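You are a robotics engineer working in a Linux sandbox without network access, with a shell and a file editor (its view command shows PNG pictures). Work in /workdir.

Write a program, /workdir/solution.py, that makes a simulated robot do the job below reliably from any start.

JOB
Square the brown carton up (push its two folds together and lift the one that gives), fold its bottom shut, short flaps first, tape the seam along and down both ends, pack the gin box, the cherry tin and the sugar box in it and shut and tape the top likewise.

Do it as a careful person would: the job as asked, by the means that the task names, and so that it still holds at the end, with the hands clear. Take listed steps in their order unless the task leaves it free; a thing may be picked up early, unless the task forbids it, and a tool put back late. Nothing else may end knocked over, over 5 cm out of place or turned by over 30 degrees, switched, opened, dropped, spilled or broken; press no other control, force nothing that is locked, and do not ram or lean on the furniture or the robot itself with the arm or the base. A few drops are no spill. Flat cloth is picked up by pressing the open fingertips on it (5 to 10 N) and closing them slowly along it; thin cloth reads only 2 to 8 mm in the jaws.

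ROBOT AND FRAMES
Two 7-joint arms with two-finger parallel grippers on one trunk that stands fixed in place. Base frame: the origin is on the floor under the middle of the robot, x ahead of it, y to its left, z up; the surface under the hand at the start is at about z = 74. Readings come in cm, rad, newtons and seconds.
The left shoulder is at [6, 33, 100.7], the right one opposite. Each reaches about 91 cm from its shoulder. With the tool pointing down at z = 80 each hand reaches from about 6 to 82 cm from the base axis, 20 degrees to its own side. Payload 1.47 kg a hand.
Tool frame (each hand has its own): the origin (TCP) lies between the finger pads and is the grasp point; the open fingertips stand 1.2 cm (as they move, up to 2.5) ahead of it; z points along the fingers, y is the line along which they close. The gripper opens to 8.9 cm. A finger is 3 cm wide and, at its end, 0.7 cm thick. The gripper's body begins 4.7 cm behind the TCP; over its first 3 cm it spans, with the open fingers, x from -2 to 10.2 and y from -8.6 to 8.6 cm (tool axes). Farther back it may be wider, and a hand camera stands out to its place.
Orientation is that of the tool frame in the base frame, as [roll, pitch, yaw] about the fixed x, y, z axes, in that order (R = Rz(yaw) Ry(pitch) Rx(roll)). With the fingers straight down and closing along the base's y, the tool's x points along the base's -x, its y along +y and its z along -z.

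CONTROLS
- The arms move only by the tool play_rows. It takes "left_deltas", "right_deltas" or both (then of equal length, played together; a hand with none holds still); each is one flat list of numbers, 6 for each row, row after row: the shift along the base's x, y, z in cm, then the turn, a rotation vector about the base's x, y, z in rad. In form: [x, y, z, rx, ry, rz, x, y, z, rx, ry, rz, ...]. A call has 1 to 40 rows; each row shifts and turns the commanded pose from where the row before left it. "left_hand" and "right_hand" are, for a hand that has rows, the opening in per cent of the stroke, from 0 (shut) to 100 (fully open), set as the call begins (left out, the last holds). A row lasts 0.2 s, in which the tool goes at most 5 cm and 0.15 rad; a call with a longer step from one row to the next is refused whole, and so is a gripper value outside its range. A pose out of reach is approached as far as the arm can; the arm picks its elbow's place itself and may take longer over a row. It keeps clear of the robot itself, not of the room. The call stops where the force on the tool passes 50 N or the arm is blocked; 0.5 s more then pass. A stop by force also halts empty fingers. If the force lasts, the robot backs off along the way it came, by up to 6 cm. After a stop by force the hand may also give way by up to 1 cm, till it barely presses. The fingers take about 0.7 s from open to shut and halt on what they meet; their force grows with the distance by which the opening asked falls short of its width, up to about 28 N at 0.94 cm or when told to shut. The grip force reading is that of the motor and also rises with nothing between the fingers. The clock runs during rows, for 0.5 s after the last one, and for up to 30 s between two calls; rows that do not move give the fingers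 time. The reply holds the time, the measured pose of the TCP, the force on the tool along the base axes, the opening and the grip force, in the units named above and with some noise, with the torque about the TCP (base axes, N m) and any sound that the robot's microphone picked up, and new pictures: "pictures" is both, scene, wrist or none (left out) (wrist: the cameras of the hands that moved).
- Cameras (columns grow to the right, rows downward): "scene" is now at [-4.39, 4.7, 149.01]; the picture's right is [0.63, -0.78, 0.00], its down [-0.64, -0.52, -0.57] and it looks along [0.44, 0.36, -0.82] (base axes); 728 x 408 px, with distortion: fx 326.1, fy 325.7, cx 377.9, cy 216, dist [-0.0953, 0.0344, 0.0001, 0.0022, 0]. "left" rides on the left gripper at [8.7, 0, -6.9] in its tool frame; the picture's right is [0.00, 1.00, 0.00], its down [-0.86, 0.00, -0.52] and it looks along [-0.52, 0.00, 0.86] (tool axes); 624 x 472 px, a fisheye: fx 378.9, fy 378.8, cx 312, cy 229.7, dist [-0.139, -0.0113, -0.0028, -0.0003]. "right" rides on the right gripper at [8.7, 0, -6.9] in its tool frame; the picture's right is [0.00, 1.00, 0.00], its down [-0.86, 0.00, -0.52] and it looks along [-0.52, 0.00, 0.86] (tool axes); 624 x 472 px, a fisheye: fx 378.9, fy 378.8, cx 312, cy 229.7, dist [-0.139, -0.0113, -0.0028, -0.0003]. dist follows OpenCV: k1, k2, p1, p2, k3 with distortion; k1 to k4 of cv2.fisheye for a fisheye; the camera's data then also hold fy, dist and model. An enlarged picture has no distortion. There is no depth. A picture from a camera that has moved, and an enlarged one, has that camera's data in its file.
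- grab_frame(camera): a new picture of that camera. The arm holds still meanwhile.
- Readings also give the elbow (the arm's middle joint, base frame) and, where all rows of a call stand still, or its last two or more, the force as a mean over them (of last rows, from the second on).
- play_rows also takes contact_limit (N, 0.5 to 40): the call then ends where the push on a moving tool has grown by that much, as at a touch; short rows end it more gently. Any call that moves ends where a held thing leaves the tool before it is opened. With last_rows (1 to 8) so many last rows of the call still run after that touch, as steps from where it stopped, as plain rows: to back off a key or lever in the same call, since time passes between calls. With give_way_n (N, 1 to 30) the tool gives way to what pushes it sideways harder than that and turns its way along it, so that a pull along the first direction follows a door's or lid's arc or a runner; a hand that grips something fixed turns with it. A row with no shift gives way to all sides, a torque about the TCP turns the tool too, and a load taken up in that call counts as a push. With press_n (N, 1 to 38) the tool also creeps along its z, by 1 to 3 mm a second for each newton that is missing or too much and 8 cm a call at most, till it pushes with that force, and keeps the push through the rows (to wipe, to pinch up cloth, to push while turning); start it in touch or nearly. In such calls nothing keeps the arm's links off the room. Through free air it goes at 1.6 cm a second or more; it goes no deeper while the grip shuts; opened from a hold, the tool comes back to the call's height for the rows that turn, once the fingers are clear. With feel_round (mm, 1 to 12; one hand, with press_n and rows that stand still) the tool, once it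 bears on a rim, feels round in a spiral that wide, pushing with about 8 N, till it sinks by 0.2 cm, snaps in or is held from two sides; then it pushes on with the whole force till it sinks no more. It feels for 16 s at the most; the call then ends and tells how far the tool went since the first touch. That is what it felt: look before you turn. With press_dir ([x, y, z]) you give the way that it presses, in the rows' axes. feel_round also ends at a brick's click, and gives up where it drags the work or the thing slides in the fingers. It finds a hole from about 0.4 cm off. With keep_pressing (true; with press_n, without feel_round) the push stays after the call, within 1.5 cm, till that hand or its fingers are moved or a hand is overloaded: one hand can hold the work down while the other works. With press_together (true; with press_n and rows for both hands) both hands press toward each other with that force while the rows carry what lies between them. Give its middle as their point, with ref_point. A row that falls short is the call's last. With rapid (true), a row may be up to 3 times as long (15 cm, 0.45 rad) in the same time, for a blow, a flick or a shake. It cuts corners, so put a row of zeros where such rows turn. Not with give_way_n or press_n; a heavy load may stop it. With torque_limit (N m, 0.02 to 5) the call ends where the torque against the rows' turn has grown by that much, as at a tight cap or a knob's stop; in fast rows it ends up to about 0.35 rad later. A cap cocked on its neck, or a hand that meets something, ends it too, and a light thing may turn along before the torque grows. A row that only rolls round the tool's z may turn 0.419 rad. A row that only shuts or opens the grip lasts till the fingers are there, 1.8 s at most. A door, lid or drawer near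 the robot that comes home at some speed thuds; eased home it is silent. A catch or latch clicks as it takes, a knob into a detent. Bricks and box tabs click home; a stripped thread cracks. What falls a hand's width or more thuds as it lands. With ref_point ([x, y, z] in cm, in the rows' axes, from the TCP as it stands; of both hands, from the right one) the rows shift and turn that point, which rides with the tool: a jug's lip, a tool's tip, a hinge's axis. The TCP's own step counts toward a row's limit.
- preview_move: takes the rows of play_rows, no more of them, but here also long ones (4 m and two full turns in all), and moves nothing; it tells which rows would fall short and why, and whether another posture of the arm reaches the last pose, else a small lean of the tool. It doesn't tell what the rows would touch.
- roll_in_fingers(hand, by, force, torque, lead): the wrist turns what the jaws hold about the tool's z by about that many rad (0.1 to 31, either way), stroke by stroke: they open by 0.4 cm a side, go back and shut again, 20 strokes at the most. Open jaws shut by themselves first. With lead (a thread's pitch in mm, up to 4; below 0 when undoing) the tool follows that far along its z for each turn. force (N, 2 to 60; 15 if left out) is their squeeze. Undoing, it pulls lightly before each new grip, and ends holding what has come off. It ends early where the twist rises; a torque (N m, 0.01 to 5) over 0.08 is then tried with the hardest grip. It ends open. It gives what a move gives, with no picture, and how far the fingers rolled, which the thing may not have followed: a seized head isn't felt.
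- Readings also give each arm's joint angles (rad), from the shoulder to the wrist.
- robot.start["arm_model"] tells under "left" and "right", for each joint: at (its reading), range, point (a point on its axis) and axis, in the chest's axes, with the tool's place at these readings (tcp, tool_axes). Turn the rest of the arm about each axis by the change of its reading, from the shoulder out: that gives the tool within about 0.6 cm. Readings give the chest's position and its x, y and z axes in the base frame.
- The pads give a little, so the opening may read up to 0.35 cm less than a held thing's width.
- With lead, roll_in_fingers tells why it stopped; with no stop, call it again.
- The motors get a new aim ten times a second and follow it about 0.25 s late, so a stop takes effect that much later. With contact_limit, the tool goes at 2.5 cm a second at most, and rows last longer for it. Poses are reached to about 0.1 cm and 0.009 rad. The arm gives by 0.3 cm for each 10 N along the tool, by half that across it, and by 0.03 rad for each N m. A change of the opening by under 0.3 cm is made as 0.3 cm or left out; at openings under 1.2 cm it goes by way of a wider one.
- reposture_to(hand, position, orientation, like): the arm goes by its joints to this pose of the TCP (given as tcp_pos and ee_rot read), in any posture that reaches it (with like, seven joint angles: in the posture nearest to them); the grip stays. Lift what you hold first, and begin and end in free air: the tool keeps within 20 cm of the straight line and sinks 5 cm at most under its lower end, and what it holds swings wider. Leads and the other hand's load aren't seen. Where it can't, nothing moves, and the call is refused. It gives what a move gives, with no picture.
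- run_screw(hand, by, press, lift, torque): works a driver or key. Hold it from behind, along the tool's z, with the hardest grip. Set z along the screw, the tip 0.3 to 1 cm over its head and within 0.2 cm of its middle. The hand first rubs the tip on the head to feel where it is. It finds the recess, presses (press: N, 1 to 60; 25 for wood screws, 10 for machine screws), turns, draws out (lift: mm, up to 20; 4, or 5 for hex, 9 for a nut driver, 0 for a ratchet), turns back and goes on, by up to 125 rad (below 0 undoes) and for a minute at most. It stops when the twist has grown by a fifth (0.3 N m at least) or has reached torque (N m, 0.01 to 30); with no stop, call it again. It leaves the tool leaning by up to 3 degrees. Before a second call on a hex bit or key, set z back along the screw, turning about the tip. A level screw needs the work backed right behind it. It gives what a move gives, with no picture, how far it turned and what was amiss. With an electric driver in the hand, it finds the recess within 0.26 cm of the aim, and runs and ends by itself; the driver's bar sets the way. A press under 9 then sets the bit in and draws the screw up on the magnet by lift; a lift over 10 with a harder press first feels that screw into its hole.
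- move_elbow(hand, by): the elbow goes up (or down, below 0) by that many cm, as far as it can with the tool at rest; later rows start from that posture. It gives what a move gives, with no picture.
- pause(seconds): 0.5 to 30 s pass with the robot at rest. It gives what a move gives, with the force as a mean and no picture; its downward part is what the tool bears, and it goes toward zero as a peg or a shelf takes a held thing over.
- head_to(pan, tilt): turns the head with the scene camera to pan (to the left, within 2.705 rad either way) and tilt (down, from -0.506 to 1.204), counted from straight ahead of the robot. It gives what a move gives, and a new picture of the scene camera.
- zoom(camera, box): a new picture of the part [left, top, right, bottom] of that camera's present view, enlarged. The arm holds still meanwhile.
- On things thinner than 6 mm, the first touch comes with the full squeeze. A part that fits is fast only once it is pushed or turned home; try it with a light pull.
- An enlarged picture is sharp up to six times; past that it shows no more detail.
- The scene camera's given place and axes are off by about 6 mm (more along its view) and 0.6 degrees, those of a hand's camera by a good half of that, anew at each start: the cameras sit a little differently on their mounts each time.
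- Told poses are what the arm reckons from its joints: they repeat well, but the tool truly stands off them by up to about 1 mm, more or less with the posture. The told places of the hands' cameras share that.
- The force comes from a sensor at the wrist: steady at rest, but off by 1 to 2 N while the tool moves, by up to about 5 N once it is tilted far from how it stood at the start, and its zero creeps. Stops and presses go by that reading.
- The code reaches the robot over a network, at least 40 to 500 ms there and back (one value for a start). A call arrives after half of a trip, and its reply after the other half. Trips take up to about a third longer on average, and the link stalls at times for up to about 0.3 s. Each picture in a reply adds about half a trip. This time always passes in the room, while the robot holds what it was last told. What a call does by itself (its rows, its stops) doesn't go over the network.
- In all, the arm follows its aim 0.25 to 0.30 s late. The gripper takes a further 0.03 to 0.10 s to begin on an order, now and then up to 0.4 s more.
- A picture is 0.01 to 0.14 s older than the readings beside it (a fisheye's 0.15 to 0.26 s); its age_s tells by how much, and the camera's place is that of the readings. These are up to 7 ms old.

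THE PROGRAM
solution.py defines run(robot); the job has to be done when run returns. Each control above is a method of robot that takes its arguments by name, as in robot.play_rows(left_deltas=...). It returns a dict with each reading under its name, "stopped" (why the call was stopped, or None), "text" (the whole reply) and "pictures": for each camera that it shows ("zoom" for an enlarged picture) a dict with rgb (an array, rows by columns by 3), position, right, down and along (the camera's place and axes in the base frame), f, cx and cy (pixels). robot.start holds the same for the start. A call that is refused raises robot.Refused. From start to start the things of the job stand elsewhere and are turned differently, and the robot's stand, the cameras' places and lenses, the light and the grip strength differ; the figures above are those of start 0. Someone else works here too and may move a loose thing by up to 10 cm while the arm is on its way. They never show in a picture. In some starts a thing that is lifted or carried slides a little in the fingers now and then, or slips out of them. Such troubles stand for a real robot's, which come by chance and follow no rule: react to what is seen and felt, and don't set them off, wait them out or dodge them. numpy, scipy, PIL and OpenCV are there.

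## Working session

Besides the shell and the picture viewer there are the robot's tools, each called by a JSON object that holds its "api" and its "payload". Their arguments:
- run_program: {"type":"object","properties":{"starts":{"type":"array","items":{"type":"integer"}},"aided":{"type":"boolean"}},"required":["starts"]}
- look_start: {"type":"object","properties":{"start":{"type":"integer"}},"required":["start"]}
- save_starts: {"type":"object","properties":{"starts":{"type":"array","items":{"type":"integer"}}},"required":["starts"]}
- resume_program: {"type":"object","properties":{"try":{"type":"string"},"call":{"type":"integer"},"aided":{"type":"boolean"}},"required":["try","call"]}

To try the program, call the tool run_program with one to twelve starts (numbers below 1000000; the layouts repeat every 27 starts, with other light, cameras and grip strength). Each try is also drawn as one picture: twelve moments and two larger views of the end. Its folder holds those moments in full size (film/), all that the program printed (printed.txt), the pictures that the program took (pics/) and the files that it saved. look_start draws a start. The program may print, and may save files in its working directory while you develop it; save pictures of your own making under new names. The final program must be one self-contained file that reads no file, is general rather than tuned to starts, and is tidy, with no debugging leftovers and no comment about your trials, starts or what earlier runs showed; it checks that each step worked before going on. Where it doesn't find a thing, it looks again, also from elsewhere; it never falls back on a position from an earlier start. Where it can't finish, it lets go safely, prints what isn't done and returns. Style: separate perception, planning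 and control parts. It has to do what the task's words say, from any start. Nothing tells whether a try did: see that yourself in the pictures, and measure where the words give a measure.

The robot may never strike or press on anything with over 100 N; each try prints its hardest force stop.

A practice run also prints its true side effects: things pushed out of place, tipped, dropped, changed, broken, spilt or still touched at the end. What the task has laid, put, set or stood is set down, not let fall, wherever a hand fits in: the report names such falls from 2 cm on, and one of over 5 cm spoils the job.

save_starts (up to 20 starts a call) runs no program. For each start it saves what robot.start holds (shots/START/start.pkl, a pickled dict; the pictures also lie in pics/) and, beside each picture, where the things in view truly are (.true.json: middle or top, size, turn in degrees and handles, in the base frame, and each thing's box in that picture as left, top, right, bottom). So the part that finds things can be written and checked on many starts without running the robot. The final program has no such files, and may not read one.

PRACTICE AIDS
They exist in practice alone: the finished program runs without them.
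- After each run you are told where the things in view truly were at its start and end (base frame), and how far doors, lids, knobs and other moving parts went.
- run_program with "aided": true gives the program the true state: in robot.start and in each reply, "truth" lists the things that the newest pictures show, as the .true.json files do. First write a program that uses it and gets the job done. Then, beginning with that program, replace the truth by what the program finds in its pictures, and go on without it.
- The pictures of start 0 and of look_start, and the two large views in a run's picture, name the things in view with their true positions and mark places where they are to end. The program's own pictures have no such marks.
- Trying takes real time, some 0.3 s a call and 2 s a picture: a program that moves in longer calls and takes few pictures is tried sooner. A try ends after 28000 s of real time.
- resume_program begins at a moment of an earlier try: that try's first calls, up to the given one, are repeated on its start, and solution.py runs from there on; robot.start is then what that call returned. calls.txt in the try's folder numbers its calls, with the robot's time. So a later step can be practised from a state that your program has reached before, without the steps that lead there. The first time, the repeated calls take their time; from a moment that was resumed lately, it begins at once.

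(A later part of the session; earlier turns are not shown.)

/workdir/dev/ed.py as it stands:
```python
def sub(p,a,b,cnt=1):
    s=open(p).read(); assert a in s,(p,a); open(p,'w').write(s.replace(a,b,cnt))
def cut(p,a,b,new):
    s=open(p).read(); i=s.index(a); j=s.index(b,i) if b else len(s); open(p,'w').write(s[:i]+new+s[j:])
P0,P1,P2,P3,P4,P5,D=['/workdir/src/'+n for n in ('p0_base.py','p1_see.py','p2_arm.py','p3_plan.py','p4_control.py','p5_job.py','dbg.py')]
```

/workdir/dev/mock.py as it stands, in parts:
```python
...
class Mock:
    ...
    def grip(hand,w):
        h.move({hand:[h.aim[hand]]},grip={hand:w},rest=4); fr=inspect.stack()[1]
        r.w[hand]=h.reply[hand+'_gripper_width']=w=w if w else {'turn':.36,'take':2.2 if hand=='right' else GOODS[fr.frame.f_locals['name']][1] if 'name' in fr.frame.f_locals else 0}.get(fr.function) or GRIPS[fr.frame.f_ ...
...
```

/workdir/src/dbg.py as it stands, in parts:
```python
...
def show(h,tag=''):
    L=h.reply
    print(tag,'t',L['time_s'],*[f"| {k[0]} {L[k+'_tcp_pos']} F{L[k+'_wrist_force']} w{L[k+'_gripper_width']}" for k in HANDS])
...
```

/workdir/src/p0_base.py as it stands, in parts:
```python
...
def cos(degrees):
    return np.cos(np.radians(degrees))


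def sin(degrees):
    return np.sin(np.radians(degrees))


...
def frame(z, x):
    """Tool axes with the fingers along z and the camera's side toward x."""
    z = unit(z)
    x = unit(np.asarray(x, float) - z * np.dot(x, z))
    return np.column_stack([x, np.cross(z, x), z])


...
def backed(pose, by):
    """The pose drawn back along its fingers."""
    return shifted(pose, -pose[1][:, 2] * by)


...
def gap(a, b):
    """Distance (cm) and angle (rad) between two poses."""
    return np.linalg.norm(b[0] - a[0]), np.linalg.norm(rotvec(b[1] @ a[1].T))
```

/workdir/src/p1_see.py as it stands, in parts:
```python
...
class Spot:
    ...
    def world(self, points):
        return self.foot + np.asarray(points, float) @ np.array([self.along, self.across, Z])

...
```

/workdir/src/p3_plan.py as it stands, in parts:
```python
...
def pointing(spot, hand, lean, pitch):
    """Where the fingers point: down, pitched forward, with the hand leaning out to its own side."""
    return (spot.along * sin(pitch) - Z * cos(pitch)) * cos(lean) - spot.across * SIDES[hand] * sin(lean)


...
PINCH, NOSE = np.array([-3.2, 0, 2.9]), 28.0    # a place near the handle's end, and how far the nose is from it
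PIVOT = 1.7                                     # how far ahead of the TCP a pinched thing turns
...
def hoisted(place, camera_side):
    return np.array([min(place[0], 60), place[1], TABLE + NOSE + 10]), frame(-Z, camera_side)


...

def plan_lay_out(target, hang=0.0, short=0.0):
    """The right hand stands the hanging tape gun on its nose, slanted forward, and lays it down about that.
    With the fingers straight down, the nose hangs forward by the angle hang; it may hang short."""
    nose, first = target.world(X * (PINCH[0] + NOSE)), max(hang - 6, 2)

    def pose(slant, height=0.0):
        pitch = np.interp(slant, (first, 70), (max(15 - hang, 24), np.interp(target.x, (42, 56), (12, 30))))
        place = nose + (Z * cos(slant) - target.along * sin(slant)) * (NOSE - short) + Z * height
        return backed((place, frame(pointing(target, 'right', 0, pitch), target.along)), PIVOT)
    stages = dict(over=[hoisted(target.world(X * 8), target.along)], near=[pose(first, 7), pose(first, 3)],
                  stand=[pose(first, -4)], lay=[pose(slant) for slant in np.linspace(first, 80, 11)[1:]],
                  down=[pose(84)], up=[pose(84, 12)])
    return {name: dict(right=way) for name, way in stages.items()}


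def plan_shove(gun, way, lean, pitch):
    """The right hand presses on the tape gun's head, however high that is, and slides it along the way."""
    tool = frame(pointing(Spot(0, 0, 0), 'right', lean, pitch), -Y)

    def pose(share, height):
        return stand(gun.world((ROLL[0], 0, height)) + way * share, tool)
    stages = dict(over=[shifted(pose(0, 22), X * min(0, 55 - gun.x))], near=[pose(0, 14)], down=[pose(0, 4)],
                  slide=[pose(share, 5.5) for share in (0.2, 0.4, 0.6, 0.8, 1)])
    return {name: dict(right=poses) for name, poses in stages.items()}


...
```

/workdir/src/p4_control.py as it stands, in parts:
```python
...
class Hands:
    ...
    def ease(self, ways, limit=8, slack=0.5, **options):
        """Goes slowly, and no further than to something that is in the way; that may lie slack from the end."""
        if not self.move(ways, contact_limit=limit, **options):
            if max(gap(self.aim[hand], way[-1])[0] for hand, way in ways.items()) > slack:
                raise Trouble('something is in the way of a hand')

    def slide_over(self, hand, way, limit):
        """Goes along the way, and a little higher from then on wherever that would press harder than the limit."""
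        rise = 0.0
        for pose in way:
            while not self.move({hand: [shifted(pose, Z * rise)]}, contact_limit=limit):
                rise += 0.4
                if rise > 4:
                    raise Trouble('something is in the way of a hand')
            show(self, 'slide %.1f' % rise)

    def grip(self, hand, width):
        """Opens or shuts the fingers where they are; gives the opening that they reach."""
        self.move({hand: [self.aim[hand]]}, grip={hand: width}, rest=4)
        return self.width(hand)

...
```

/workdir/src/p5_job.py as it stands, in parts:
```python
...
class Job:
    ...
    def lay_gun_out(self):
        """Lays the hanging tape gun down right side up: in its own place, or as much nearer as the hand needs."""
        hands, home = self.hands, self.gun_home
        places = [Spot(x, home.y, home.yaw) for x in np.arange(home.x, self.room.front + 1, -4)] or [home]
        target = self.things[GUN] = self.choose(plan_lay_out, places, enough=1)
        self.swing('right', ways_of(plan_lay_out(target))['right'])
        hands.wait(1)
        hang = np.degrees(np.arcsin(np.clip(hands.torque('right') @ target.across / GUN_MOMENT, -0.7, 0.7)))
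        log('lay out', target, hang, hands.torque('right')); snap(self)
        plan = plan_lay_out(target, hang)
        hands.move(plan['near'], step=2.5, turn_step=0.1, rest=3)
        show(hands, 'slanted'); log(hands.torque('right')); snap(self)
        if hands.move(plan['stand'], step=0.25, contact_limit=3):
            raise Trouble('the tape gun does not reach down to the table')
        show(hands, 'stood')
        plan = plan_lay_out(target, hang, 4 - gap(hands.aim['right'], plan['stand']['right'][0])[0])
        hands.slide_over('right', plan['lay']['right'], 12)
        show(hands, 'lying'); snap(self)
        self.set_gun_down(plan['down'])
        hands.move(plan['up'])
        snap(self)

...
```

{"api": "run_program", "payload": {"starts": [15,18,2], "aided": true}}

```text
start 15: the program ran to its end; ended at 328 s after 155 calls; force stops 0; side effects: none; picture: runs/077_start15/film.png
truly, at the start (base frame, cm): gin box middle [72.2, 42.8, 75.7], turned 170.0 degrees; brown carton inside top [62.0, 18.3, 82.3], turned -109.0 degrees; cherry tin middle [59.4, 36.4, 76.0], turned 153.0 degrees; sugar box middle [58.4, 45.0, 75.7], turned -3.0 degrees; brown carton back bottom flap middle [52.3, 4.7, 75.1], turned to 0.0 degrees (shut 90.0, open 0.0); brown carton right bottom flap middle [51.4, 0.8, 74.5], turned to -0.0 degrees (shut 90.0, open 0.0); brown carton back wall middle [61.0, 1.7, 75.1], turned to 178.0 degrees (shut 90.0, open 0.0); brown carton back top flap middle [69.6, -1.3, 75.1], turned to 0.0 degrees (shut 90.0, open 0.0); brown carton front bottom flap middle [57.6, 19.8, 74.2], turned to 0.0 degrees (shut 90.0, open 0.0); brown carton left bottom flap middle [59.3, 23.5, 74.8], turned to 0.0 degrees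 (shut 90.0, open 0.0); brown carton left wall middle [67.6, 20.6, 74.8], turned to 2.0 degrees (shut 90.0, open 0.0); brown carton front top flap middle [74.9, 13.8, 74.2], turned to 0.0 degrees (shut 90.0, open 0.0)
truly, at the end (base frame, cm): gin box middle [72.2, 42.8, 75.7], turned 170.0 degrees; brown carton inside top [62.0, 18.3, 82.3], turned -109.0 degrees; cherry tin middle [59.4, 36.4, 76.0], turned 153.0 degrees; sugar box middle [58.4, 45.0, 75.7], turned -3.0 degrees; red tape gun middle [67.2, -24.7, 76.9], turned -1.0 degrees; brown carton right wall middle [59.6, -2.1, 74.5], turned to 2.0 degrees (shut 90.0, open 0.0); brown carton right top flap middle [67.9, -5.0, 74.5], turned to -0.0 degrees (shut 90.0, open 0.0); brown carton right bottom flap middle [51.4, 0.8, 74.5], turned to -0.0 degrees (shut 90.0, open 0.0); brown carton back wall middle [61.0, 1.7, 75.1], turned to 178.0 degrees (shut 90.0, open 0.0); brown carton back top flap middle [69.6, -1.3, 75.1], turned to 0.0 degrees (shut 90.0, open 0.0); brown carton back bottom flap middle [52.3, 4.7, 75.1], turned to 0.0 degrees (shut 90.0, open 0.0); bar caddy middle [77.3, -47.4, 76.9], turned -88.0 degrees
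truly, parts that move: brown carton back bottom flap turns from 90 (shut) to 0 (open) degrees: 0 at the start, 0 to 0 on the way, 0 at the end; brown carton right bottom flap turns from 90 (shut) to 0 (open) degrees: -0 at the start, -0 to -0 on the way, -0 at the end; brown carton back wall turns from 90 (shut) to 0 (open) degrees: 178 at the start, 178 to 178 on the way, 178 at the end; brown carton back top flap turns from 90 (shut) to 0 (open) degrees: 0 at the start, 0 to 0 on the way, 0 at the end; brown carton front bottom flap turns from 90 (shut) to 0 (open) degrees: 0 at the start, 0 to 0 on the way, 0 at the end; brown carton left bottom flap turns from 90 (shut) to 0 (open) degrees: 0 at the start, 0 to 0 on the way, 0 at the end; brown carton left wall turns from 90 (shut) to 0 (open) degrees: 2 at the start, 2 to 2 on the way, 2 at the end; brown carton front top flap turns from 90 (shut) to 0 (open) degrees: 0 at the start, 0 to 0 on the way, 0 at the end
END after 0 survey call 155 real 481

start 18: the program ran to its end; ended at 266 s after 137 calls; force stops 0; side effects: kit taper is still touched; picture: runs/077_start18/film.png
truly, at the start (base frame, cm): brown carton middle [37.8, 24.4, 74.2], turned -92.0 degrees; gin box middle [58.6, 54.4, 75.7], turned 1.0 degrees; brown carton inside top [33.4, 24.6, 82.3], turned -92.0 degrees; cherry tin middle [39.1, 51.5, 76.0], turned -19.0 degrees; sugar box middle [28.7, 46.4, 75.7], turned 6.0 degrees; brown carton left bottom flap middle [29.3, 28.8, 74.8], turned to 0.0 degrees (shut 90.0, open 0.0); brown carton left wall middle [38.0, 28.4, 74.8], turned to 2.0 degrees (shut 90.0, open 0.0); brown carton left top flap middle [46.7, 28.0, 74.8], turned to 0.0 degrees (shut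 90.0, open 0.0); brown carton front bottom flap middle [28.7, 24.8, 74.2], turned to 0.0 degrees (shut 90.0, open 0.0); brown carton back wall middle [37.2, 8.4, 75.1], turned to 178.0 degrees (shut 90.0, open 0.0); brown carton back top flap middle [46.3, 8.0, 75.1], turned to 0.0 degrees (shut 90.0, open 0.0); brown carton back bottom flap middle [28.0, 8.8, 75.1], turned to 0.0 degrees (shut 90.0, open 0.0); brown carton front top flap middle [46.9, 24.0, 74.2], turned to 0.0 degrees (shut 90.0, open 0.0); red tape gun middle [47.4, -10.4, 76.9], turned -19.0 degrees; leaflet middle [75.3, 16.8, 87.3], turned -89.0 degrees
truly, at the end (base frame, cm): gin box middle [58.6, 54.4, 75.7], turned 1.0 degrees; brown carton inside top [33.4, 24.6, 82.3], turned -92.0 degrees; cherry tin middle [39.1, 51.5, 76.0], turned -19.0 degrees; sugar box middle [28.7, 46.4, 75.7], turned 6.0 degrees; red tape gun middle [58.9, -14.0, 86.8], turned -17.0 degrees; brown carton right top flap middle [45.7, 4.1, 74.5], turned to -0.0 degrees (shut 90.0, open 0.0); brown carton back top flap middle [46.3, 8.0, 75.1], turned to 0.0 degrees (shut 90.0, open 0.0); brown carton back wall middle [37.2, 8.4, 75.1], turned to 178.0 degrees (shut 90.0, open 0.0); bar caddy middle [47.4, -36.5, 76.9], turned -90.0 degrees; brown carton right bottom flap middle [28.3, 4.8, 74.5], turned to -0.0 degrees (shut 90.0, open 0.0); brown carton back bottom flap middle [28.0, 8.8, 75.1], turned to 0.0 degrees (shut 90.0, open 0.0); brown carton left bottom flap middle [29.3, 28.8, 74.8], turned to 0.0 degrees (shut 90.0, open 0.0); leaflet middle [75.3, 16.8, 87.3], turned -89.0 degrees; brown carton front top flap middle [46.9, 24.0, 74.2], turned to 0.0 degrees (shut 90.0, open 0.0); brown carton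 front bottom flap middle [28.7, 24.8, 74.2], turned to 0.0 degrees (shut 90.0, open 0.0); brown carton left wall middle [38.0, 28.4, 74.8], turned to 2.0 degrees (shut 90.0, open 0.0)
truly, parts that move: brown carton left bottom flap turns from 90 (shut) to 0 (open) degrees: 0 at the start, 0 to 0 on the way, 0 at the end; brown carton left wall turns from 90 (shut) to 0 (open) degrees: 2 at the start, 2 to 2 on the way, 2 at the end; brown carton left top flap turns from 90 (shut) to 0 (open) degrees: 0 at the start, 0 to 0 on the way, 0 at the end; brown carton front bottom flap turns from 90 (shut) to 0 (open) degrees: 0 at the start, 0 to 0 on the way, 0 at the end; brown carton back wall turns from 90 (shut) to 0 (open) degrees: 178 at the start, 178 to 178 on the way, 178 at the end; brown carton back top flap turns from 90 (shut) to 0 (open) degrees: 0 at the start, 0 to 0 on the way, 0 at the end; brown carton back bottom flap turns from 90 (shut) to 0 (open) degrees: 0 at the start, 0 to 0 on the way, 0 at the end; brown carton front top flap turns from 90 (shut) to 0 (open) degrees: 0 at the start, 0 to 0 on the way, 0 at the end
Beginning a step anew: something is in the way of a hand.
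FAILED exp
END after 0 survey call 137 real 395

start 2: the program ran to its end; ended at 253 s after 107 calls; force stops 0; side effects: kit taper is still touched; picture: runs/077_start2/film.png
truly, at the start (base frame, cm): brown carton middle [56.7, 10.7, 74.2], turned -97.0 degrees; gin box middle [69.2, 39.9, 75.7], turned 172.0 degrees; brown carton inside top [52.3, 11.2, 82.3], turned -97.0 degrees; cherry tin middle [54.4, 35.3, 76.0], turned 61.0 degrees; sugar box middle [44.2, 34.0, 75.7], turned -68.0 degrees; brown carton back bottom flap middle [45.6, -4.0, 75.1], turned to 0.0 degrees (shut 90.0, open 0.0); brown carton back wall middle [54.7, -5.2, 75.1], turned to 178.0 degrees (shut 90.0, open 0.0); brown carton back top flap middle [63.7, -6.4, 75.1], turned to 0.0 degrees (shut 90.0, open 0.0); brown carton front bottom flap middle [47.6, 11.8, 74.2], turned to 0.0 degrees (shut 90.0, open 0.0); brown carton left bottom flap middle [48.5, 15.7, 74.8], turned to 0.0 degrees (shut 90.0, open 0.0); brown carton left wall middle [57.2, 14.6, 74.8], turned to 2.0 degrees (shut 90.0, open 0.0); red tape gun middle [61.3, -26.1, 76.9], turned 5.0 degrees; brown carton front top flap middle [65.7, 9.5, 74.2], turned to 0.0 degrees (shut 90.0, open 0.0); brown carton left top flap middle [65.9, 13.5, 74.8], turned to 0.0 degrees (shut 90.0, open 0.0)
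truly, at the end (base frame, cm): gin box middle [69.2, 39.9, 75.7], turned 172.0 degrees; brown carton inside top [52.3, 11.2, 82.3], turned -97.0 degrees; cherry tin middle [54.4, 35.3, 76.0], turned 61.0 degrees; sugar box middle [44.2, 34.0, 75.7], turned -68.0 degrees; red tape gun middle [77.8, -24.5, 87.6], turned 5.0 degrees; brown carton back top flap middle [63.7, -6.4, 75.1], turned to 0.0 degrees (shut 90.0, open 0.0); bar caddy middle [67.4, -51.5, 76.9], turned -90.0 degrees; brown carton back wall middle [54.7, -5.2, 75.1], turned to 178.0 degrees (shut 90.0, open 0.0); brown carton right bottom flap middle [45.5, -8.1, 74.5], turned to -0.0 degrees (shut 90.0, open 0.0); brown carton back bottom flap middle [45.6, -4.0, 75.1], turned to 0.0 degrees (shut 90.0, open 0.0); leaflet middle [87.6, 7.9, 87.3], turned -108.0 degrees; brown carton front top flap middle [65.7, 9.5, 74.2], turned to 0.0 degrees (shut 90.0, open 0.0)
truly, parts that move: brown carton back bottom flap turns from 90 (shut) to 0 (open) degrees: 0 at the start, 0 to 0 on the way, 0 at the end; brown carton back wall turns from 90 (shut) to 0 (open) degrees: 178 at the start, 178 to 178 on the way, 178 at the end; brown carton back top flap turns from 90 (shut) to 0 (open) degrees: 0 at the start, 0 to 0 on the way, 0 at the end; brown carton front bottom flap turns from 90 (shut) to 0 (open) degrees: 0 at the start, 0 to 0 on the way, 0 at the end; brown carton left bottom flap turns from 90 (shut) to 0 (open) degrees: 0 at the start, 0 to 0 on the way, 0 at the end; brown carton left wall turns from 90 (shut) to 0 (open) degrees: 2 at the start, 2 to 2 on the way, 2 at the end; brown carton front top flap turns from 90 (shut) to 0 (open) degrees: 0 at the start, 0 to 0 on the way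, 0 at the end; brown carton left top flap turns from 90 (shut) to 0 (open) degrees: 0 at the start, 0 to 0 on the way, 0 at the end
FAILED exp
END after 0 survey call 107 real 360
```

```bash
cd /workdir; for s in 15 18 2; do echo == $s; sed -n '/== flip/,$p' runs/077_start$s/log.txt | grep -v '^STOP\|^  repo\|^choose' | sed 's/| l \[[^|]*|//' | cut -c1-150; done
```

```text
== 15
== flip
hoist (66.9 -26.3 -0.9)
hoisted t 72.6  r [59.88, -26.28, 111.98] F[0.2, -0.1, -4.4] w2.2
  gun ([65.2, -24.6, 99.3], -1.0, 65, [[61.2, -26.3, 107.7]])
lay out (54.9 -26.3 -0.9) -19.99 [ 0.06 -0.23  0.01]
  gun ([55.2, -28.0, 98.9], 178.0, 67, [[58.9, -26.4, 107.6]])
slanted t 85.6  r [77.71, -26.69, 106.4] F[0.2, 0.5, -3.9] w2.2
[ 0.04  0.2  -0.04]
  gun ([81.1, -28.2, 92.9], 4.0, 102, [[79.2, -26.6, 102.1]])
at t 90.3  r [77.77, -26.65, 102.8] F[0.4, 0.1, -2.0] w2.2
stood t 90.3  r [77.77, -26.65, 102.8] F[0.4, 0.1, -2.0] w2.2
slide 0.0 t 92.7  r [74.03, -26.6, 102.74] F[1.1, 0.3, 2.4] w2.2
slide 0.0 t 95.0  r [70.45, -26.56, 102.15] F[0.1, -0.3, 5.7] w2.2
slide 0.0 t 97.4  r [66.94, -26.39, 100.73] F[-0.7, 0.3, 4.9] w2.2
slide 0.0 t 99.7  r [63.66, -26.43, 98.54] F[-0.2, 0.2, 2.0] w2.2
slide 0.0 t 102.1  r [60.71, -26.35, 96.24] F[0.4, 0.5, 0.8] w2.2
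slide 0.0 t 104.4  r [58.15, -26.07, 93.76] F[0.6, 3.3, 1.7] w2.2
slide 0.0 t 106.8  r [55.88, -26.22, 90.64] F[-0.3, 1.5, 0.9] w2.2
slide 0.0 t 109.1  r [54.01, -26.2, 87.45] F[0.2, 1.0, 0.3] w2.2
slide 0.0 t 111.5  r [52.71, -26.33, 84.2] F[-0.5, 1.4, 0.8] w2.2
slide 0.0 t 114.0  r [51.96, -26.22, 80.55] F[0.5, 1.1, 0.0] w2.2
lying t 114.0  r [51.96, -26.22, 80.55] F[0.5, 1.1, 0.0] w2.2
  gun ([64.9, -28.0, 77.8], 0.0, 175, [[55.6, -26.2, 78.6]])
laid t 116.1  r [51.72, -26.14, 78.63] F[0.8, 1.6, 2.7] w2.2
  gun ([64.5, -27.8, 76.7], 0.0, 176, [[55.2, -26.1, 76.1]])
  gun None
== rescue
sight tape gun (54.9 -26.3 -0.9) (51.9 -26.9 -12.9) 0.0 1.0
find tape gun (56.2 -26.1 -5.0) 0.76 upturned 
hoist (56.2 -26.1 -5.0)
hoisted t 148.8  r [52.95, -25.87, 112.05] F[-0.3, 0.3, -4.1] w2.2
  gun ([56.3, -27.8, 98.9], -4.0, 111, [[53.1, -25.9, 107.7]])
lay out (54.9 -26.3 -0.9) -13.06 [-0.09 -0.15  0.01]
  gun ([56.7, -24.7, 98.9], -180.0, 111, [[60.0, -26.4, 107.7]])
slanted t 160.2  r [77.83, -26.76, 106.5] F[0.2, 0.2, -4.4] w2.2
[-0.1   0.15 -0.02]
  gun ([81.0, -25.1, 93.3], -4.0, 83, [[79.8, -26.8, 102.6]])
at t 165.2  r [77.88, -26.77, 102.5] F[0.4, 0.0, -2.6] w2.2
stood t 165.2  r [77.88, -26.77, 102.5] F[0.4, 0.0, -2.6] w2.2
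slide 0.0 t 167.6  r [74.24, -26.58, 102.43] F[0.8, 0.2, 2.3] w2.2
slide 0.0 t 169.9  r [70.67, -26.52, 102.01] F[0.3, 0.5, 6.9] w2.2
slide 0.0 t 172.2  r [67.17, -26.42, 100.21] F[-0.3, 0.0, 3.3] w2.2
slide 0.0 t 174.6  r [64.03, -26.39, 98.64] F[-1.6, 0.0, 5.7] w2.2
slide 0.0 t 176.9  r [61.01, -26.39, 96.04] F[-0.1, 0.3, 1.1] w2.2
slide 0.0 t 179.3  r [58.44, -26.36, 93.42] F[-0.4, -0.2, 0.7] w2.2
slide 0.0 t 181.6  r [56.18, -26.38, 90.47] F[0.6, -0.1, -0.1] w2.2
slide 0.0 t 183.9  r [54.44, -26.35, 87.36] F[1.2, -0.4, -0.2] w2.2
slide 0.0 t 186.2  r [53.21, -26.38, 84.16] F[1.3, -0.3, -0.7] w2.2
slide 0.0 t 188.6  r [52.39, -26.28, 80.72] F[0.1, 0.0, -0.4] w2.2
lying t 188.6  r [52.39, -26.28, 80.72] F[0.1, 0.0, -0.4] w2.2
  gun ([65.0, -24.7, 78.4], -1.0, 6, [[55.7, -26.3, 79.4]])
laid t 197.2  r [51.99, -26.16, 77.92] F[-0.5, -1.1, 3.6] w2.2
  gun ([64.5, -24.6, 76.9], -1.0, 0, [[55.2, -26.2, 76.9]])
sight tape gun (54.9 -26.3 -0.9) (55.4 -26.3 -0.9) 0.87 0.02
sight tape gun (55.4 -26.3 -0.9) (55.4 -26.3 -1.0) 0.86 0.03
gripped t 228.9  r [59.85, -26.46, 76.86] F[0.8, 0.4, 0.1] w2.2
  slip h [ 0.12  0.08 -0.08] about v -1.0 about w 0.0
laid t 256.8  r [71.29, -26.43, 76.85] F[-0.1, 0.6, -1.8] w2.2
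sight tape gun (66.9 -26.3 -0.9) (67.2 -26.5 -0.7) 0.89 0.03
  gun ([76.4, -24.7, 76.9], -1.0, 0, [[67.0, -26.3, 76.9]])
== same side
hoist (67.2 -26.5 -0.7)
hoisted t 283.9  r [59.98, -26.45, 112.01] F[0.3, 0.1, -4.1] w2.2
  gun ([65.2, -24.9, 98.7], -2.0, 66, [[61.5, -26.5, 107.3]])
lay out (54.9 -26.3 -0.9) 25.55 [-0.06  0.29  0.01]
  gun ([65.3, -24.8, 98.7], -1.0, 66, [[61.5, -26.4, 107.3]])
slanted t 292.7  r [69.61, -26.49, 105.01] F[0.3, 0.1, -4.6] w2.2
[-0.09  0.43 -0.01]
  gun ([78.2, -25.0, 93.3], -2.0, 53, [[72.6, -26.5, 100.8]])
at t 299.1  r [69.63, -26.5, 99.18] F[0.7, 0.0, -3.1] w2.2
stood t 299.1  r [69.63, -26.5, 99.18] F[0.7, 0.0, -3.1] w2.2
slide 0.0 t 300.6  r [68.08, -26.5, 98.57] F[1.6, 0.1, -0.5] w2.2
slide 0.0 t 302.6  r [65.7, -26.52, 97.23] F[1.3, 0.1, -0.1] w2.2
slide 0.0 t 304.5  r [63.5, -26.4, 95.71] F[1.4, 0.1, -1.0] w2.2
slide 0.0 t 306.4  r [61.42, -26.4, 93.91] F[1.5, -0.3, -0.6] w2.2
slide 0.0 t 308.4  r [59.6, -26.43, 92.08] F[1.2, -0.3, -0.2] w2.2
slide 0.0 t 310.3  r [57.98, -26.33, 89.95] F[-0.3, 0.0, -0.8] w2.2
slide 0.0 t 312.2  r [56.57, -26.4, 87.68] F[1.4, 0.2, -0.9] w2.2
slide 0.0 t 314.1  r [55.5, -26.41, 85.37] F[0.0, 0.0, 0.2] w2.2
slide 0.0 t 316.1  r [54.72, -26.41, 82.89] F[0.1, 0.1, 0.0] w2.2
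slide 0.0 t 318.0  r [54.15, -26.35, 80.41] F[0.9, -0.2, 0.1] w2.2
lying t 318.0  r [54.15, -26.35, 80.41] F[0.9, -0.2, 0.1] w2.2
  gun ([67.7, -24.8, 77.9], -1.0, 4, [[58.3, -26.3, 78.7]])
laid t 322.2  r [53.88, -26.27, 78.41] F[-0.4, -1.1, 4.8] w2.2
  gun ([67.2, -24.7, 76.9], -1.0, 0, [[57.8, -26.3, 76.9]])
END after 0 survey call 155 real 481
== 18
== flip
hoist (38.1 -9.1 -18.5)
hoisted t 63.5  r [35.02, -8.05, 112.03] F[0.1, 0.2, -4.0] w2.18
  gun ([43.2, -9.1, 100.5], -19.0, 51, [[37.0, -8.8, 107.7]])
lay out (38.1 -9.1 -18.5) -37.84 [-0.1 -0.4  0. ]
  gun ([37.8, -10.8, 100.3], 162.0, 52, [[43.8, -11.0, 107.6]])
slanted t 74.0  r [59.38, -16.26, 105.93] F[0.2, 0.4, -3.8] w2.18
[ 0.1   0.25 -0.03]
  gun ([63.1, -19.2, 92.5], -16.0, 104, [[61.4, -16.9, 101.6]])
at t 77.9  r [59.36, -16.22, 102.6] F[-0.1, 0.6, -1.9] w2.18
stood t 77.9  r [59.36, -16.22, 102.6] F[-0.1, 0.6, -1.9] w2.18
slide 0.0 t 80.0  r [56.08, -14.94, 102.9] F[0.3, -0.1, 6.8] w2.18
slide 0.0 t 82.3  r [52.76, -13.72, 102.36] F[0.2, 0.2, 9.2] w2.18
slide 0.0 t 84.4  r [49.43, -12.67, 100.78] F[-0.8, 0.3, 6.3] w2.18
slide 0.0 t 86.5  r [46.47, -11.75, 98.78] F[-0.1, 0.4, 3.7] w2.18
slide 0.0 t 88.7  r [43.76, -10.87, 96.44] F[-0.2, 0.7, 2.8] w2.18
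slide 0.0 t 90.7  r [41.32, -10.07, 93.83] F[0.2, 0.4, 1.4] w2.18
slide 0.0 t 92.8  r [39.32, -9.39, 90.9] F[0.5, 0.5, 1.1] w2.18
slide 0.0 t 95.0  r [37.75, -8.89, 87.7] F[0.1, 0.3, 1.1] w2.18
slide 0.0 t 97.1  r [36.51, -8.5, 84.22] F[0.3, 0.7, 1.1] w2.18
slide 0.0 t 99.3  r [35.65, -8.25, 80.57] F[0.0, 0.5, 1.0] w2.18
lying t 99.3  r [35.65, -8.25, 80.57] F[0.0, 0.5, 1.0] w2.18
  gun ([47.0, -13.9, 77.8], -18.0, 175, [[38.7, -9.3, 78.6]])
laid t 102.5  r [35.46, -8.04, 78.57] F[-0.1, 0.5, 3.7] w2.18
  gun ([46.6, -13.7, 76.7], -18.0, 176, [[38.3, -9.1, 76.1]])
  gun None
== rescue
sight tape gun (38.1 -9.1 -18.5) (37.3 -11.8 -50.5) 0.0 0.98
find tape gun (38.6 -9.1 -18.3) 0.96 upturned 
hoist (38.6 -9.1 -18.3)
hoisted t 132.9  r [35.55, -8.22, 112.09] F[0.6, -0.4, -3.8] w2.18
  gun ([41.8, -12.1, 100.2], -18.0, 129, [[36.7, -8.6, 107.5]])
lay out (38.1 -9.1 -18.5) -32.25 [-0.26 -0.29  0.01]
  gun ([39.4, -7.9, 100.1], 163.0, 130, [[44.6, -11.3, 107.3]])
slanted t 142.9  r [59.46, -16.31, 106.04] F[0.2, 0.6, -3.8] w2.18
[-0.1   0.24 -0.04]
  gun ([63.4, -15.9, 92.6], -20.0, 83, [[61.8, -17.2, 101.9]])
at t 146.8  r [59.45, -16.29, 102.79] F[0.1, 0.3, -2.1] w2.18
stood t 146.8  r [59.45, -16.29, 102.79] F[0.1, 0.3, -2.1] w2.18
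slide 0.0 t 148.9  r [56.08, -14.97, 102.92] F[0.8, 0.1, 4.7] w2.18
at t 151.2  r [53.15, -13.89, 102.89] F[-0.2, 0.4, -2.1] w2.18
at t 152.7  r [52.87, -13.82, 102.95] F[0.1, 0.5, -2.1] w2.18
slide 0.8 t 153.5  r [52.78, -13.85, 102.97] F[0.5, 0.4, 5.0] w2.18
at t 155.5  r [50.89, -13.1, 103.02] F[-0.1, 0.8, -2.3] w2.18
at t 156.9  r [50.33, -12.97, 103.02] F[-0.1, 0.6, -2.1] w2.18
at t 158.3  r [49.88, -12.77, 103.06] F[-0.1, 0.7, -2.0] w2.18
slide 2.0 t 159.2  r [49.59, -12.75, 103.08] F[0.8, 0.3, 7.4] w2.18
at t 160.9  r [48.3, -12.28, 102.96] F[0.4, 0.5, -2.9] w2.18
at t 162.4  r [47.61, -11.93, 102.96] F[-0.2, 0.9, -2.2] w2.18
at t 163.8  r [47.19, -11.73, 102.95] F[-0.1, 0.8, -2.3] w2.18
at t 165.1  r [47.01, -11.75, 102.97] F[-0.2, 0.6, -0.6] w2.18
at t 166.7  r [46.74, -11.71, 102.99] F[0.0, 0.6, -2.0] w2.18
slide 4.0 t 167.5  r [46.49, -11.74, 103.08] F[0.9, 0.5, 4.8] w2.18
at t 169.1  r [45.56, -11.25, 102.97] F[0.1, 0.5, -1.9] w2.18
Beginning a step anew: something is in the way of a hand.
Traceback (most recent call last):
  File "solution.py", line 2032, in lay_gun_out
    hands.slide_over('right', plan['lay']['right'], 12)
    ~~~~~~~~~~~~~~~~^^^^^^^^^^^^^^^^^^^^^^^^^^^^^^^^^^^
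  File "solution.py", line 1433, in slide_over
    raise Trouble('something is in the way of a hand')
<run_path>.Trouble: something is in the way of a hand

TROUBLE t 169.1  r [45.56, -11.25, 102.97] F[0.1, 0.5, -1.9] w2.18
  # TROUBLE bW=178 lW=2 rW=2 | None
lay out (38.1 -9.1 -18.5) -22.5 [-0.24 -0.19  0.02]
  gun ([41.4, -8.4, 99.2], 162.0, 120, [[45.3, -11.5, 107.3]])
slanted t 184.3  r [59.62, -16.29, 106.33] F[0.2, 0.5, -3.9] w2.18
[-0.11  0.21 -0.02]
  gun ([63.4, -15.9, 92.9], -22.0, 84, [[61.9, -17.1, 102.2]])
at t 188.4  r [59.6, -16.27, 102.72] F[0.2, 0.3, -2.1] w2.18
stood t 188.4  r [59.6, -16.27, 102.72] F[0.2, 0.3, -2.1] w2.18
slide 0.0 t 190.4  r [56.39, -15.07, 102.85] F[1.3, 0.2, 4.1] w2.18
slide 0.0 t 192.6  r [53.11, -13.82, 102.75] F[1.2, 0.4, 14.7] w2.18
slide 0.0 t 194.7  r [49.81, -12.93, 100.52] F[0.1, 0.7, 4.1] w2.18
slide 0.0 t 196.8  r [46.72, -11.86, 98.8] F[-0.9, 1.1, 5.3] w2.18
slide 0.0 t 198.9  r [43.9, -10.97, 96.44] F[-1.1, 1.0, 3.3] w2.18
slide 0.0 t 201.1  r [41.61, -10.22, 93.77] F[0.1, 0.6, 1.1] w2.18
slide 0.0 t 203.2  r [39.55, -9.56, 90.83] F[0.8, -0.2, -0.4] w2.18
slide 0.0 t 205.3  r [37.9, -8.94, 87.62] F[0.5, 0.5, 0.4] w2.18
slide 0.0 t 207.5  r [36.72, -8.56, 84.22] F[0.6, 0.4, -0.2] w2.18
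slide 0.0 t 209.6  r [35.9, -8.25, 80.6] F[0.8, 0.2, 0.6] w2.18
lying t 209.6  r [35.9, -8.25, 80.6] F[0.8, 0.2, 0.6] w2.18
  gun ([48.4, -10.8, 78.4], -19.0, 6, [[39.0, -9.4, 79.4]])
laid t 216.4  r [35.59, -8.16, 77.8] F[-0.8, -0.4, 3.2] w2.18
  gun ([48.0, -10.7, 76.9], -19.0, 0, [[38.6, -9.3, 76.9]])
sight tape gun (38.1 -9.1 -18.5) (39.0 -9.2 -18.6) 0.95 0.59
find tape gun (38.7 -9.3 -18.9) 0.93  
sight tape gun (38.7 -9.3 -18.9) (38.8 -9.0 -18.7) 0.94 0.05
  gun ([48.0, -10.7, 76.9], -19.0, 0, [[38.6, -9.3, 76.9]])
== same side
hoist (38.8 -9.0 -18.7)
hoisted t 252.4  r [35.77, -7.98, 112.01] F[0.8, 0.8, -4.1] w2.18
  gun ([43.5, -9.0, 100.1], -20.0, 53, [[37.7, -8.7, 107.6]])
lay out (38.1 -9.1 -18.5) 35.8 [-0.05  0.43  0.01]
  gun ([53.6, -12.6, 100.1], -19.0, 53, [[47.7, -12.4, 107.6]])
slanted t 259.9  r [47.8, -12.31, 102.81] F[0.1, 0.6, -3.9] w2.18
[ 0.02  0.59 -0.02]
  gun ([59.2, -14.4, 94.3], -19.0, 33, [[51.2, -13.5, 99.4]])
Traceback (most recent call last):
  File "solution.py", line 2485, in run
    try: EXP(job)
         ~~~^^^^^
  File "solution.py", line 2494, in EXP
    print('== same side'); job.hoist_gun(RIGHT_SIDE_UP); job.lay_gun_out()
                                                         ~~~~~~~~~~~~~~~^^
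  File "solution.py", line 2029, in lay_gun_out
    raise Trouble('the tape gun does not reach down to the table')
<run_path>.Trouble: the tape gun does not reach down to the table

FAILED exp
END after 0 survey call 137 real 395
== 2
== flip
hoist (52.4 -28.5 5.6)
hoisted t 75.0  r [49.21, -28.83, 112.04] F[0.2, -0.4, -3.9] w2.21
  gun ([55.1, -26.6, 99.4], 5.0, 61, [[50.8, -28.7, 107.6]])
lay out (52.4 -28.5 5.6) -25.12 [ 0.16 -0.27  0.02]
  gun ([54.4, -30.0, 99.3], -176.0, 62, [[58.5, -28.0, 107.6]])
slanted t 86.1  r [74.89, -26.26, 106.31] F[0.0, 0.5, -3.6] w2.21
[-0.02  0.22 -0.03]
  gun ([78.7, -27.7, 92.7], 7.0, 102, [[76.6, -26.2, 101.8]])
at t 90.9  r [74.89, -26.19, 102.84] F[0.0, 0.2, -1.6] w2.21
stood t 90.9  r [74.89, -26.19, 102.84] F[0.0, 0.2, -1.6] w2.21
slide 0.0 t 93.3  r [71.4, -26.72, 102.89] F[1.1, -0.1, 3.7] w2.21
slide 0.0 t 95.7  r [67.87, -27.13, 102.4] F[0.2, -0.5, 8.1] w2.21
slide 0.0 t 98.1  r [64.31, -27.39, 100.79] F[-0.8, -0.1, 5.8] w2.21
slide 0.0 t 100.5  r [61.08, -27.76, 98.64] F[-0.2, 0.1, 2.5] w2.21
slide 0.0 t 103.0  r [58.11, -28.01, 96.3] F[-0.2, 0.0, 2.0] w2.21
slide 0.0 t 105.4  r [55.56, -28.28, 93.73] F[0.7, 0.5, 0.6] w2.21
slide 0.0 t 107.9  r [53.34, -28.56, 90.75] F[-0.3, -0.2, 1.2] w2.21
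slide 0.0 t 110.3  r [51.51, -28.64, 87.44] F[0.6, 0.4, 0.7] w2.21
slide 0.0 t 113.7  r [50.21, -28.79, 83.97] F[-0.4, -0.2, 0.0] w2.21
slide 0.0 t 116.9  r [49.34, -28.87, 80.34] F[-0.5, 0.3, 0.1] w2.21
lying t 116.9  r [49.34, -28.87, 80.34] F[-0.5, 0.3, 0.1] w2.21
  gun ([62.6, -29.3, 77.6], 6.0, 176, [[53.1, -28.6, 78.3]])
laid t 119.2  r [49.06, -29.11, 78.57] F[-0.9, 1.1, 3.2] w2.21
  gun ([62.2, -29.5, 76.7], 6.0, 176, [[52.7, -28.7, 76.1]])
  gun None
== rescue
sight tape gun (52.4 -28.5 5.6) (52.8 -28.7 -6.4) 0.0 1.0
find tape gun (53.4 -28.4 1.8) 0.72 upturned 
hoist (53.4 -28.4 1.8)
hoisted t 153.1  r [50.24, -28.62, 112.06] F[0.4, -0.1, -4.1] w2.21
  gun ([55.0, -30.1, 99.1], 3.0, 117, [[50.8, -28.6, 107.5]])
lay out (52.4 -28.5 5.6) -21.17 [-0.07 -0.25  0.02]
  gun ([55.4, -26.6, 99.0], -174.0, 116, [[59.6, -27.8, 107.4]])
slanted t 164.1  r [74.93, -26.4, 106.4] F[0.2, 0.3, -3.7] w2.21
[-0.14  0.25 -0.02]
  gun ([78.7, -24.5, 93.3], 3.0, 80, [[77.3, -26.3, 102.5]])
at t 169.4  r [74.99, -26.38, 102.41] F[-0.1, 0.2, -1.4] w2.21
stood t 169.4  r [74.99, -26.38, 102.41] F[-0.1, 0.2, -1.4] w2.21
slide 0.0 t 171.8  r [71.54, -26.54, 102.43] F[0.5, 0.5, 3.8] w2.21
slide 0.0 t 174.2  r [68.08, -26.92, 101.96] F[-0.5, 0.5, 7.4] w2.21
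slide 0.0 t 176.7  r [64.63, -27.34, 100.32] F[-0.2, 0.1, 4.2] w2.21
slide 0.0 t 179.1  r [61.45, -27.67, 98.77] F[-2.6, 0.1, 7.0] w2.21
slide 0.0 t 181.5  r [58.49, -27.9, 96.13] F[-1.6, 0.3, 3.3] w2.21
slide 0.0 t 183.9  r [55.97, -28.14, 93.4] F[-0.3, 0.0, 1.1] w2.21
slide 0.0 t 186.2  r [53.83, -28.36, 90.5] F[-0.1, -0.3, 0.8] w2.21
slide 0.0 t 188.7  r [52.05, -28.62, 87.25] F[0.9, -0.5, 0.2] w2.21
slide 0.0 t 191.2  r [50.65, -28.84, 83.79] F[0.6, -1.0, -0.2] w2.21
slide 0.0 t 193.8  r [49.76, -28.9, 80.23] F[-0.6, 0.3, 0.2] w2.21
lying t 193.8  r [49.76, -28.9, 80.23] F[-0.6, 0.3, 0.2] w2.21
  gun ([62.5, -26.1, 78.1], 5.0, 5, [[53.4, -28.7, 79.0]])
laid t 203.0  r [49.56, -28.85, 77.95] F[-1.0, -0.7, 5.3] w2.21
  gun ([62.3, -26.1, 76.9], 5.0, 0, [[53.1, -28.6, 76.9]])
sight tape gun (52.4 -28.5 5.6) (53.3 -28.5 4.9) 0.89 0.03
  gun ([62.3, -26.1, 76.9], 5.0, 0, [[53.1, -28.6, 76.9]])
== same side
hoist (53.3 -28.5 4.9)
hoisted t 237.0  r [50.19, -28.71, 111.95] F[0.2, -0.4, -4.6] w2.21
  gun ([56.0, -26.5, 99.3], 4.0, 62, [[51.8, -28.6, 107.5]])
lay out (52.4 -28.5 5.6) 21.7 [-0.09  0.24  0.  ]
  gun ([65.9, -25.6, 99.4], 5.0, 62, [[61.6, -27.7, 107.6]])
slanted t 245.9  r [68.75, -26.78, 105.43] F[-0.1, -0.1, -4.1] w2.21
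[-0.12  0.46  0.01]
  gun ([78.3, -24.4, 95.1], 5.0, 45, [[71.9, -26.6, 101.7]])
Traceback (most recent call last):
  File "solution.py", line 2485, in run
    try: EXP(job)
         ~~~^^^^^
  File "solution.py", line 2494, in EXP
    print('== same side'); job.hoist_gun(RIGHT_SIDE_UP); job.lay_gun_out()
                                                         ~~~~~~~~~~~~~~~^^
  File "solution.py", line 2029, in lay_gun_out
    raise Trouble('the tape gun does not reach down to the table')
<run_path>.Trouble: the tape gun does not reach down to the table

FAILED exp
END after 0 survey call 107 real 360
```

```bash
cd /workdir; cat > /tmp/e.py <<'EOF'
exec(open('/workdir/dev/ed.py').read())
cut(P4,"    def slide_over(","    def grip(self, hand, width):","")
cut(P5,"        plan = plan_lay_out(target, hang, 4 - gap(","        show(hands, 'lying')","""        plan = plan_lay_out(target, hang, plan['near']['right'][-1][0][2] - 3 - hands.aim['right'][0][2])
        hands.ease(plan['lay'], 30)
""")
cut(P3,"def plan_lay_out(","def plan_shove(",'''def plan_lay_out(target, hang=0.0, sunk=0.0):
    """The right hand stands the hanging tape gun on its nose, slanted forward, and lays it down about that.
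    With the fingers straight down, the nose hangs forward by the angle hang.
    The hand may have sunk further than planned before the nose met the table."""
    nose, first = target.world(X * (PINCH[0] + NOSE)), max(hang - 6, 2)

    def pose(slant, height=0.0):
        pitch = np.interp(slant, (first + 20, 70), (max(15 - hang, 24), np.interp(target.x, (42, 56), (12, 30))))
        height -= np.interp(cos(slant), (cos(80), cos(first)), (0, sunk))
        place = nose + (Z * cos(slant) - target.along * sin(slant)) * NOSE + Z * height
        return backed((place, frame(pointing(target, 'right', 0, pitch), target.along)), PIVOT)
    stages = dict(over=[hoisted(target.world(X * 8), target.along)], near=[pose(first, 7), pose(first, 3)],
                  stand=[pose(first, -13)], lay=[pose(slant) for slant in np.linspace(first, 80, 11)[1:]],
                  down=[pose(84)], up=[pose(84, 12)])
    return {name: dict(right=way) for name, way in stages.items()}


''')
EOF
python3 /tmp/e.py; grep -n "\-r\b" -A22 dev/mock.py | sed -n 1,60p
```

```text
13:    T=dict(sing=12*(np.hypot(np.sin(q[:,1:2]),np.cos(q[:,2:3]))-.25),win=w+3*np.minimum(w-1.5,0),leaf=lf+3*np.minimum(lf-1.5,0),mast=np.hypot(e[...,0]+8,e[...,1])-er-6,table=l[...,2]-r-TABLE-6,lim=25*np.minimum(q-a.low,a.high-q),stretch=25*(q[:,3:4]-.35),upset=25*(a.forward(q)[1][:,2:]@a.load.top+.25))
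14-    k=min(T,key=lambda k:T[k].min()); return k+str(T[k].argmin())
15-class Mock:
16-    step=0
17-    class Refused(Exception): pass
18-    def __init__(s,st):
19-        s.start=st; s.arms={h:Arm(st,h) for h in HANDS}; s.q={h:np.array(st[h+'_joint angles'],float) for h in HANDS}
20-        s.cmd={h:s.fk(h) for h in HANDS}; s.t=0; s.reset(); s.w=dict(left=8.9,right=8.9)
21-    def reset(s): s.m={}; s.why={}
22-    def low(s,k,v): s.m[k]=min(s.m.get(k,99),float(v))
23-    def fk(s,h): p,R,_,_=s.arms[h].forward(s.q[h][None]); return p[0],R[0]
24-    def note(s,h):
25-        a=s.arms[h]; m=a.margin(s.q[h][None],s.job.room)[0]
26-        if m<s.m.get(h[0],99): s.why[h[0]]=why(a,s.q[h],s.job.room)+'/'+inspect.stack()[1].function[:4]
27-        s.low(h[0],m)
28-        B={k:s.arms[k].balls(s.q[k][None]) for k in HANDS}
29-        c={k:np.vstack([g[0][0] for g in B[k]]) for k in HANDS}; r={k:np.concatenate([g[1] for g in B[k]]) for k in HANDS}
30:        D=np.linalg.norm(c['left'][:,None]-c['right'][None],axis=-1)-r['left'][:,None]-r['right'][None]
31-        if D.min()+2<s.m.get('arms',99): s.why['arms']='%d-%d/'%np.unravel_index(D.argmin(),D.shape)+inspect.stack()[1].function[:4]
32-        s.low('arms',D.min()+2)
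33-        j=s.job; T={n:p for n,p in j.things.items() if n not in j.hands.held.values() and n not in s.busy}
34-        P=hand_points(s.fk(h),s.w[h]); s.low('things',clearance(P,bulks(T))+1)
35-        s.low('fix',clearance(P,fixtures(j.room)))
36-        if any(f.function in('drag','pick','take_gun','put_gun_back') and 'self' in f.frame.f_locals and f.frame.f_locals['self'] is j for f in inspect.stack(0)[:8]): s.low('carton',clearance(P,j.obstacles()[1:])+.5)
37-        if j.hands.held.get(h)==GUN and j.hands.load(h) is GUN_LOAD:
38-            p,R=s.fk(h); G=p+(np.vstack([SHAPES[GUN].points-Z*2.9,block((3,3,5.5),ROLLER)])-GRASP)@(R@GRASP_AXES.T).T
39-            s.low('gunfix',clearance(G,fixtures(j.room)))
40-    def reply(s):
41-        o=dict(stopped=None,text='heard: rip snap' if s.snap else 'heard: rip',time_s=s.t)
42-        for h in HANDS:
43-            p,R=s.fk(h); o[h+'_tcp_pos']=p; o[h+'_ee_rot']=Rotation.from_matrix(R).as_euler('xyz'); o[h+'_joint angles']=s.q[h]; o[h+'_ft_torque']=np.array([0,[-.4,-.15,.15,.4][int(s.t)%4],0]); o[h+'_gripper_width']=s.w[h]
44-        return o
45-    snap=False; busy=()
46-    def play_rows(s,**k):
47-        if k.get('contact_limit')==3 and s.job.hands.load('right') is HANGING: k['right_deltas']=k['right_deltas'][:len(k['right_deltas'])//12*6]; s.play_rows(right_deltas=k['right_deltas']); return dict(s.reply(),stopped='as much as was asked')
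48-        for h in HANDS:
49-            if h+'_hand' in k: s.w[h]=k[h+'_hand']*.089
50-            if s.job.hands.held[h] and h+'_hand' not in k: s.w[h]=GRIPS[s.job.hands.held[h]][1]-.4
51-        rows={h:np.reshape(k[h+'_deltas'],(-1,6)) for h in HANDS if h+'_deltas' in k}
52-        for i in range(len(next(iter(rows.values())))):
--
123:    for k,step in enumerate(rescues(job,r) if '-r' in sys.argv else (s for _,part in job.parts() for s in part)):
124-        name=getattr(step,'__name__',None) or step.func.__name__+' '+step.args[0]; r.reset(); r.step=k; t1=time.time()
125-        if 'gun' not in name: r.busy=()
126-        if V: print('  ==',k,name)
127-        try: step()
128-        except Trouble as e: print('  ',k,name,'TROUBLE',e); break
129-        bad=' '.join('%s=%.1f %s'%(a,b,r.why.get(a,'')) for a,b in r.m.items() if b<(0.5 if a in('l','r','jump') else 1) and not(k==0 and b>-.5))
130-        if bad or V: print('  ',k,name,S._f(job.spot),bad,*(['cpu %.0f'%(time.time()-t1)] if V else []))
131-    print('   sim %.0f cpu %.0f repostures %d'%(r.t,time.time()-t0,r.nrep),flush=True)
132-for a in sys.argv[1:]:
133-    if a[0]!='-': trial(int(a))
```

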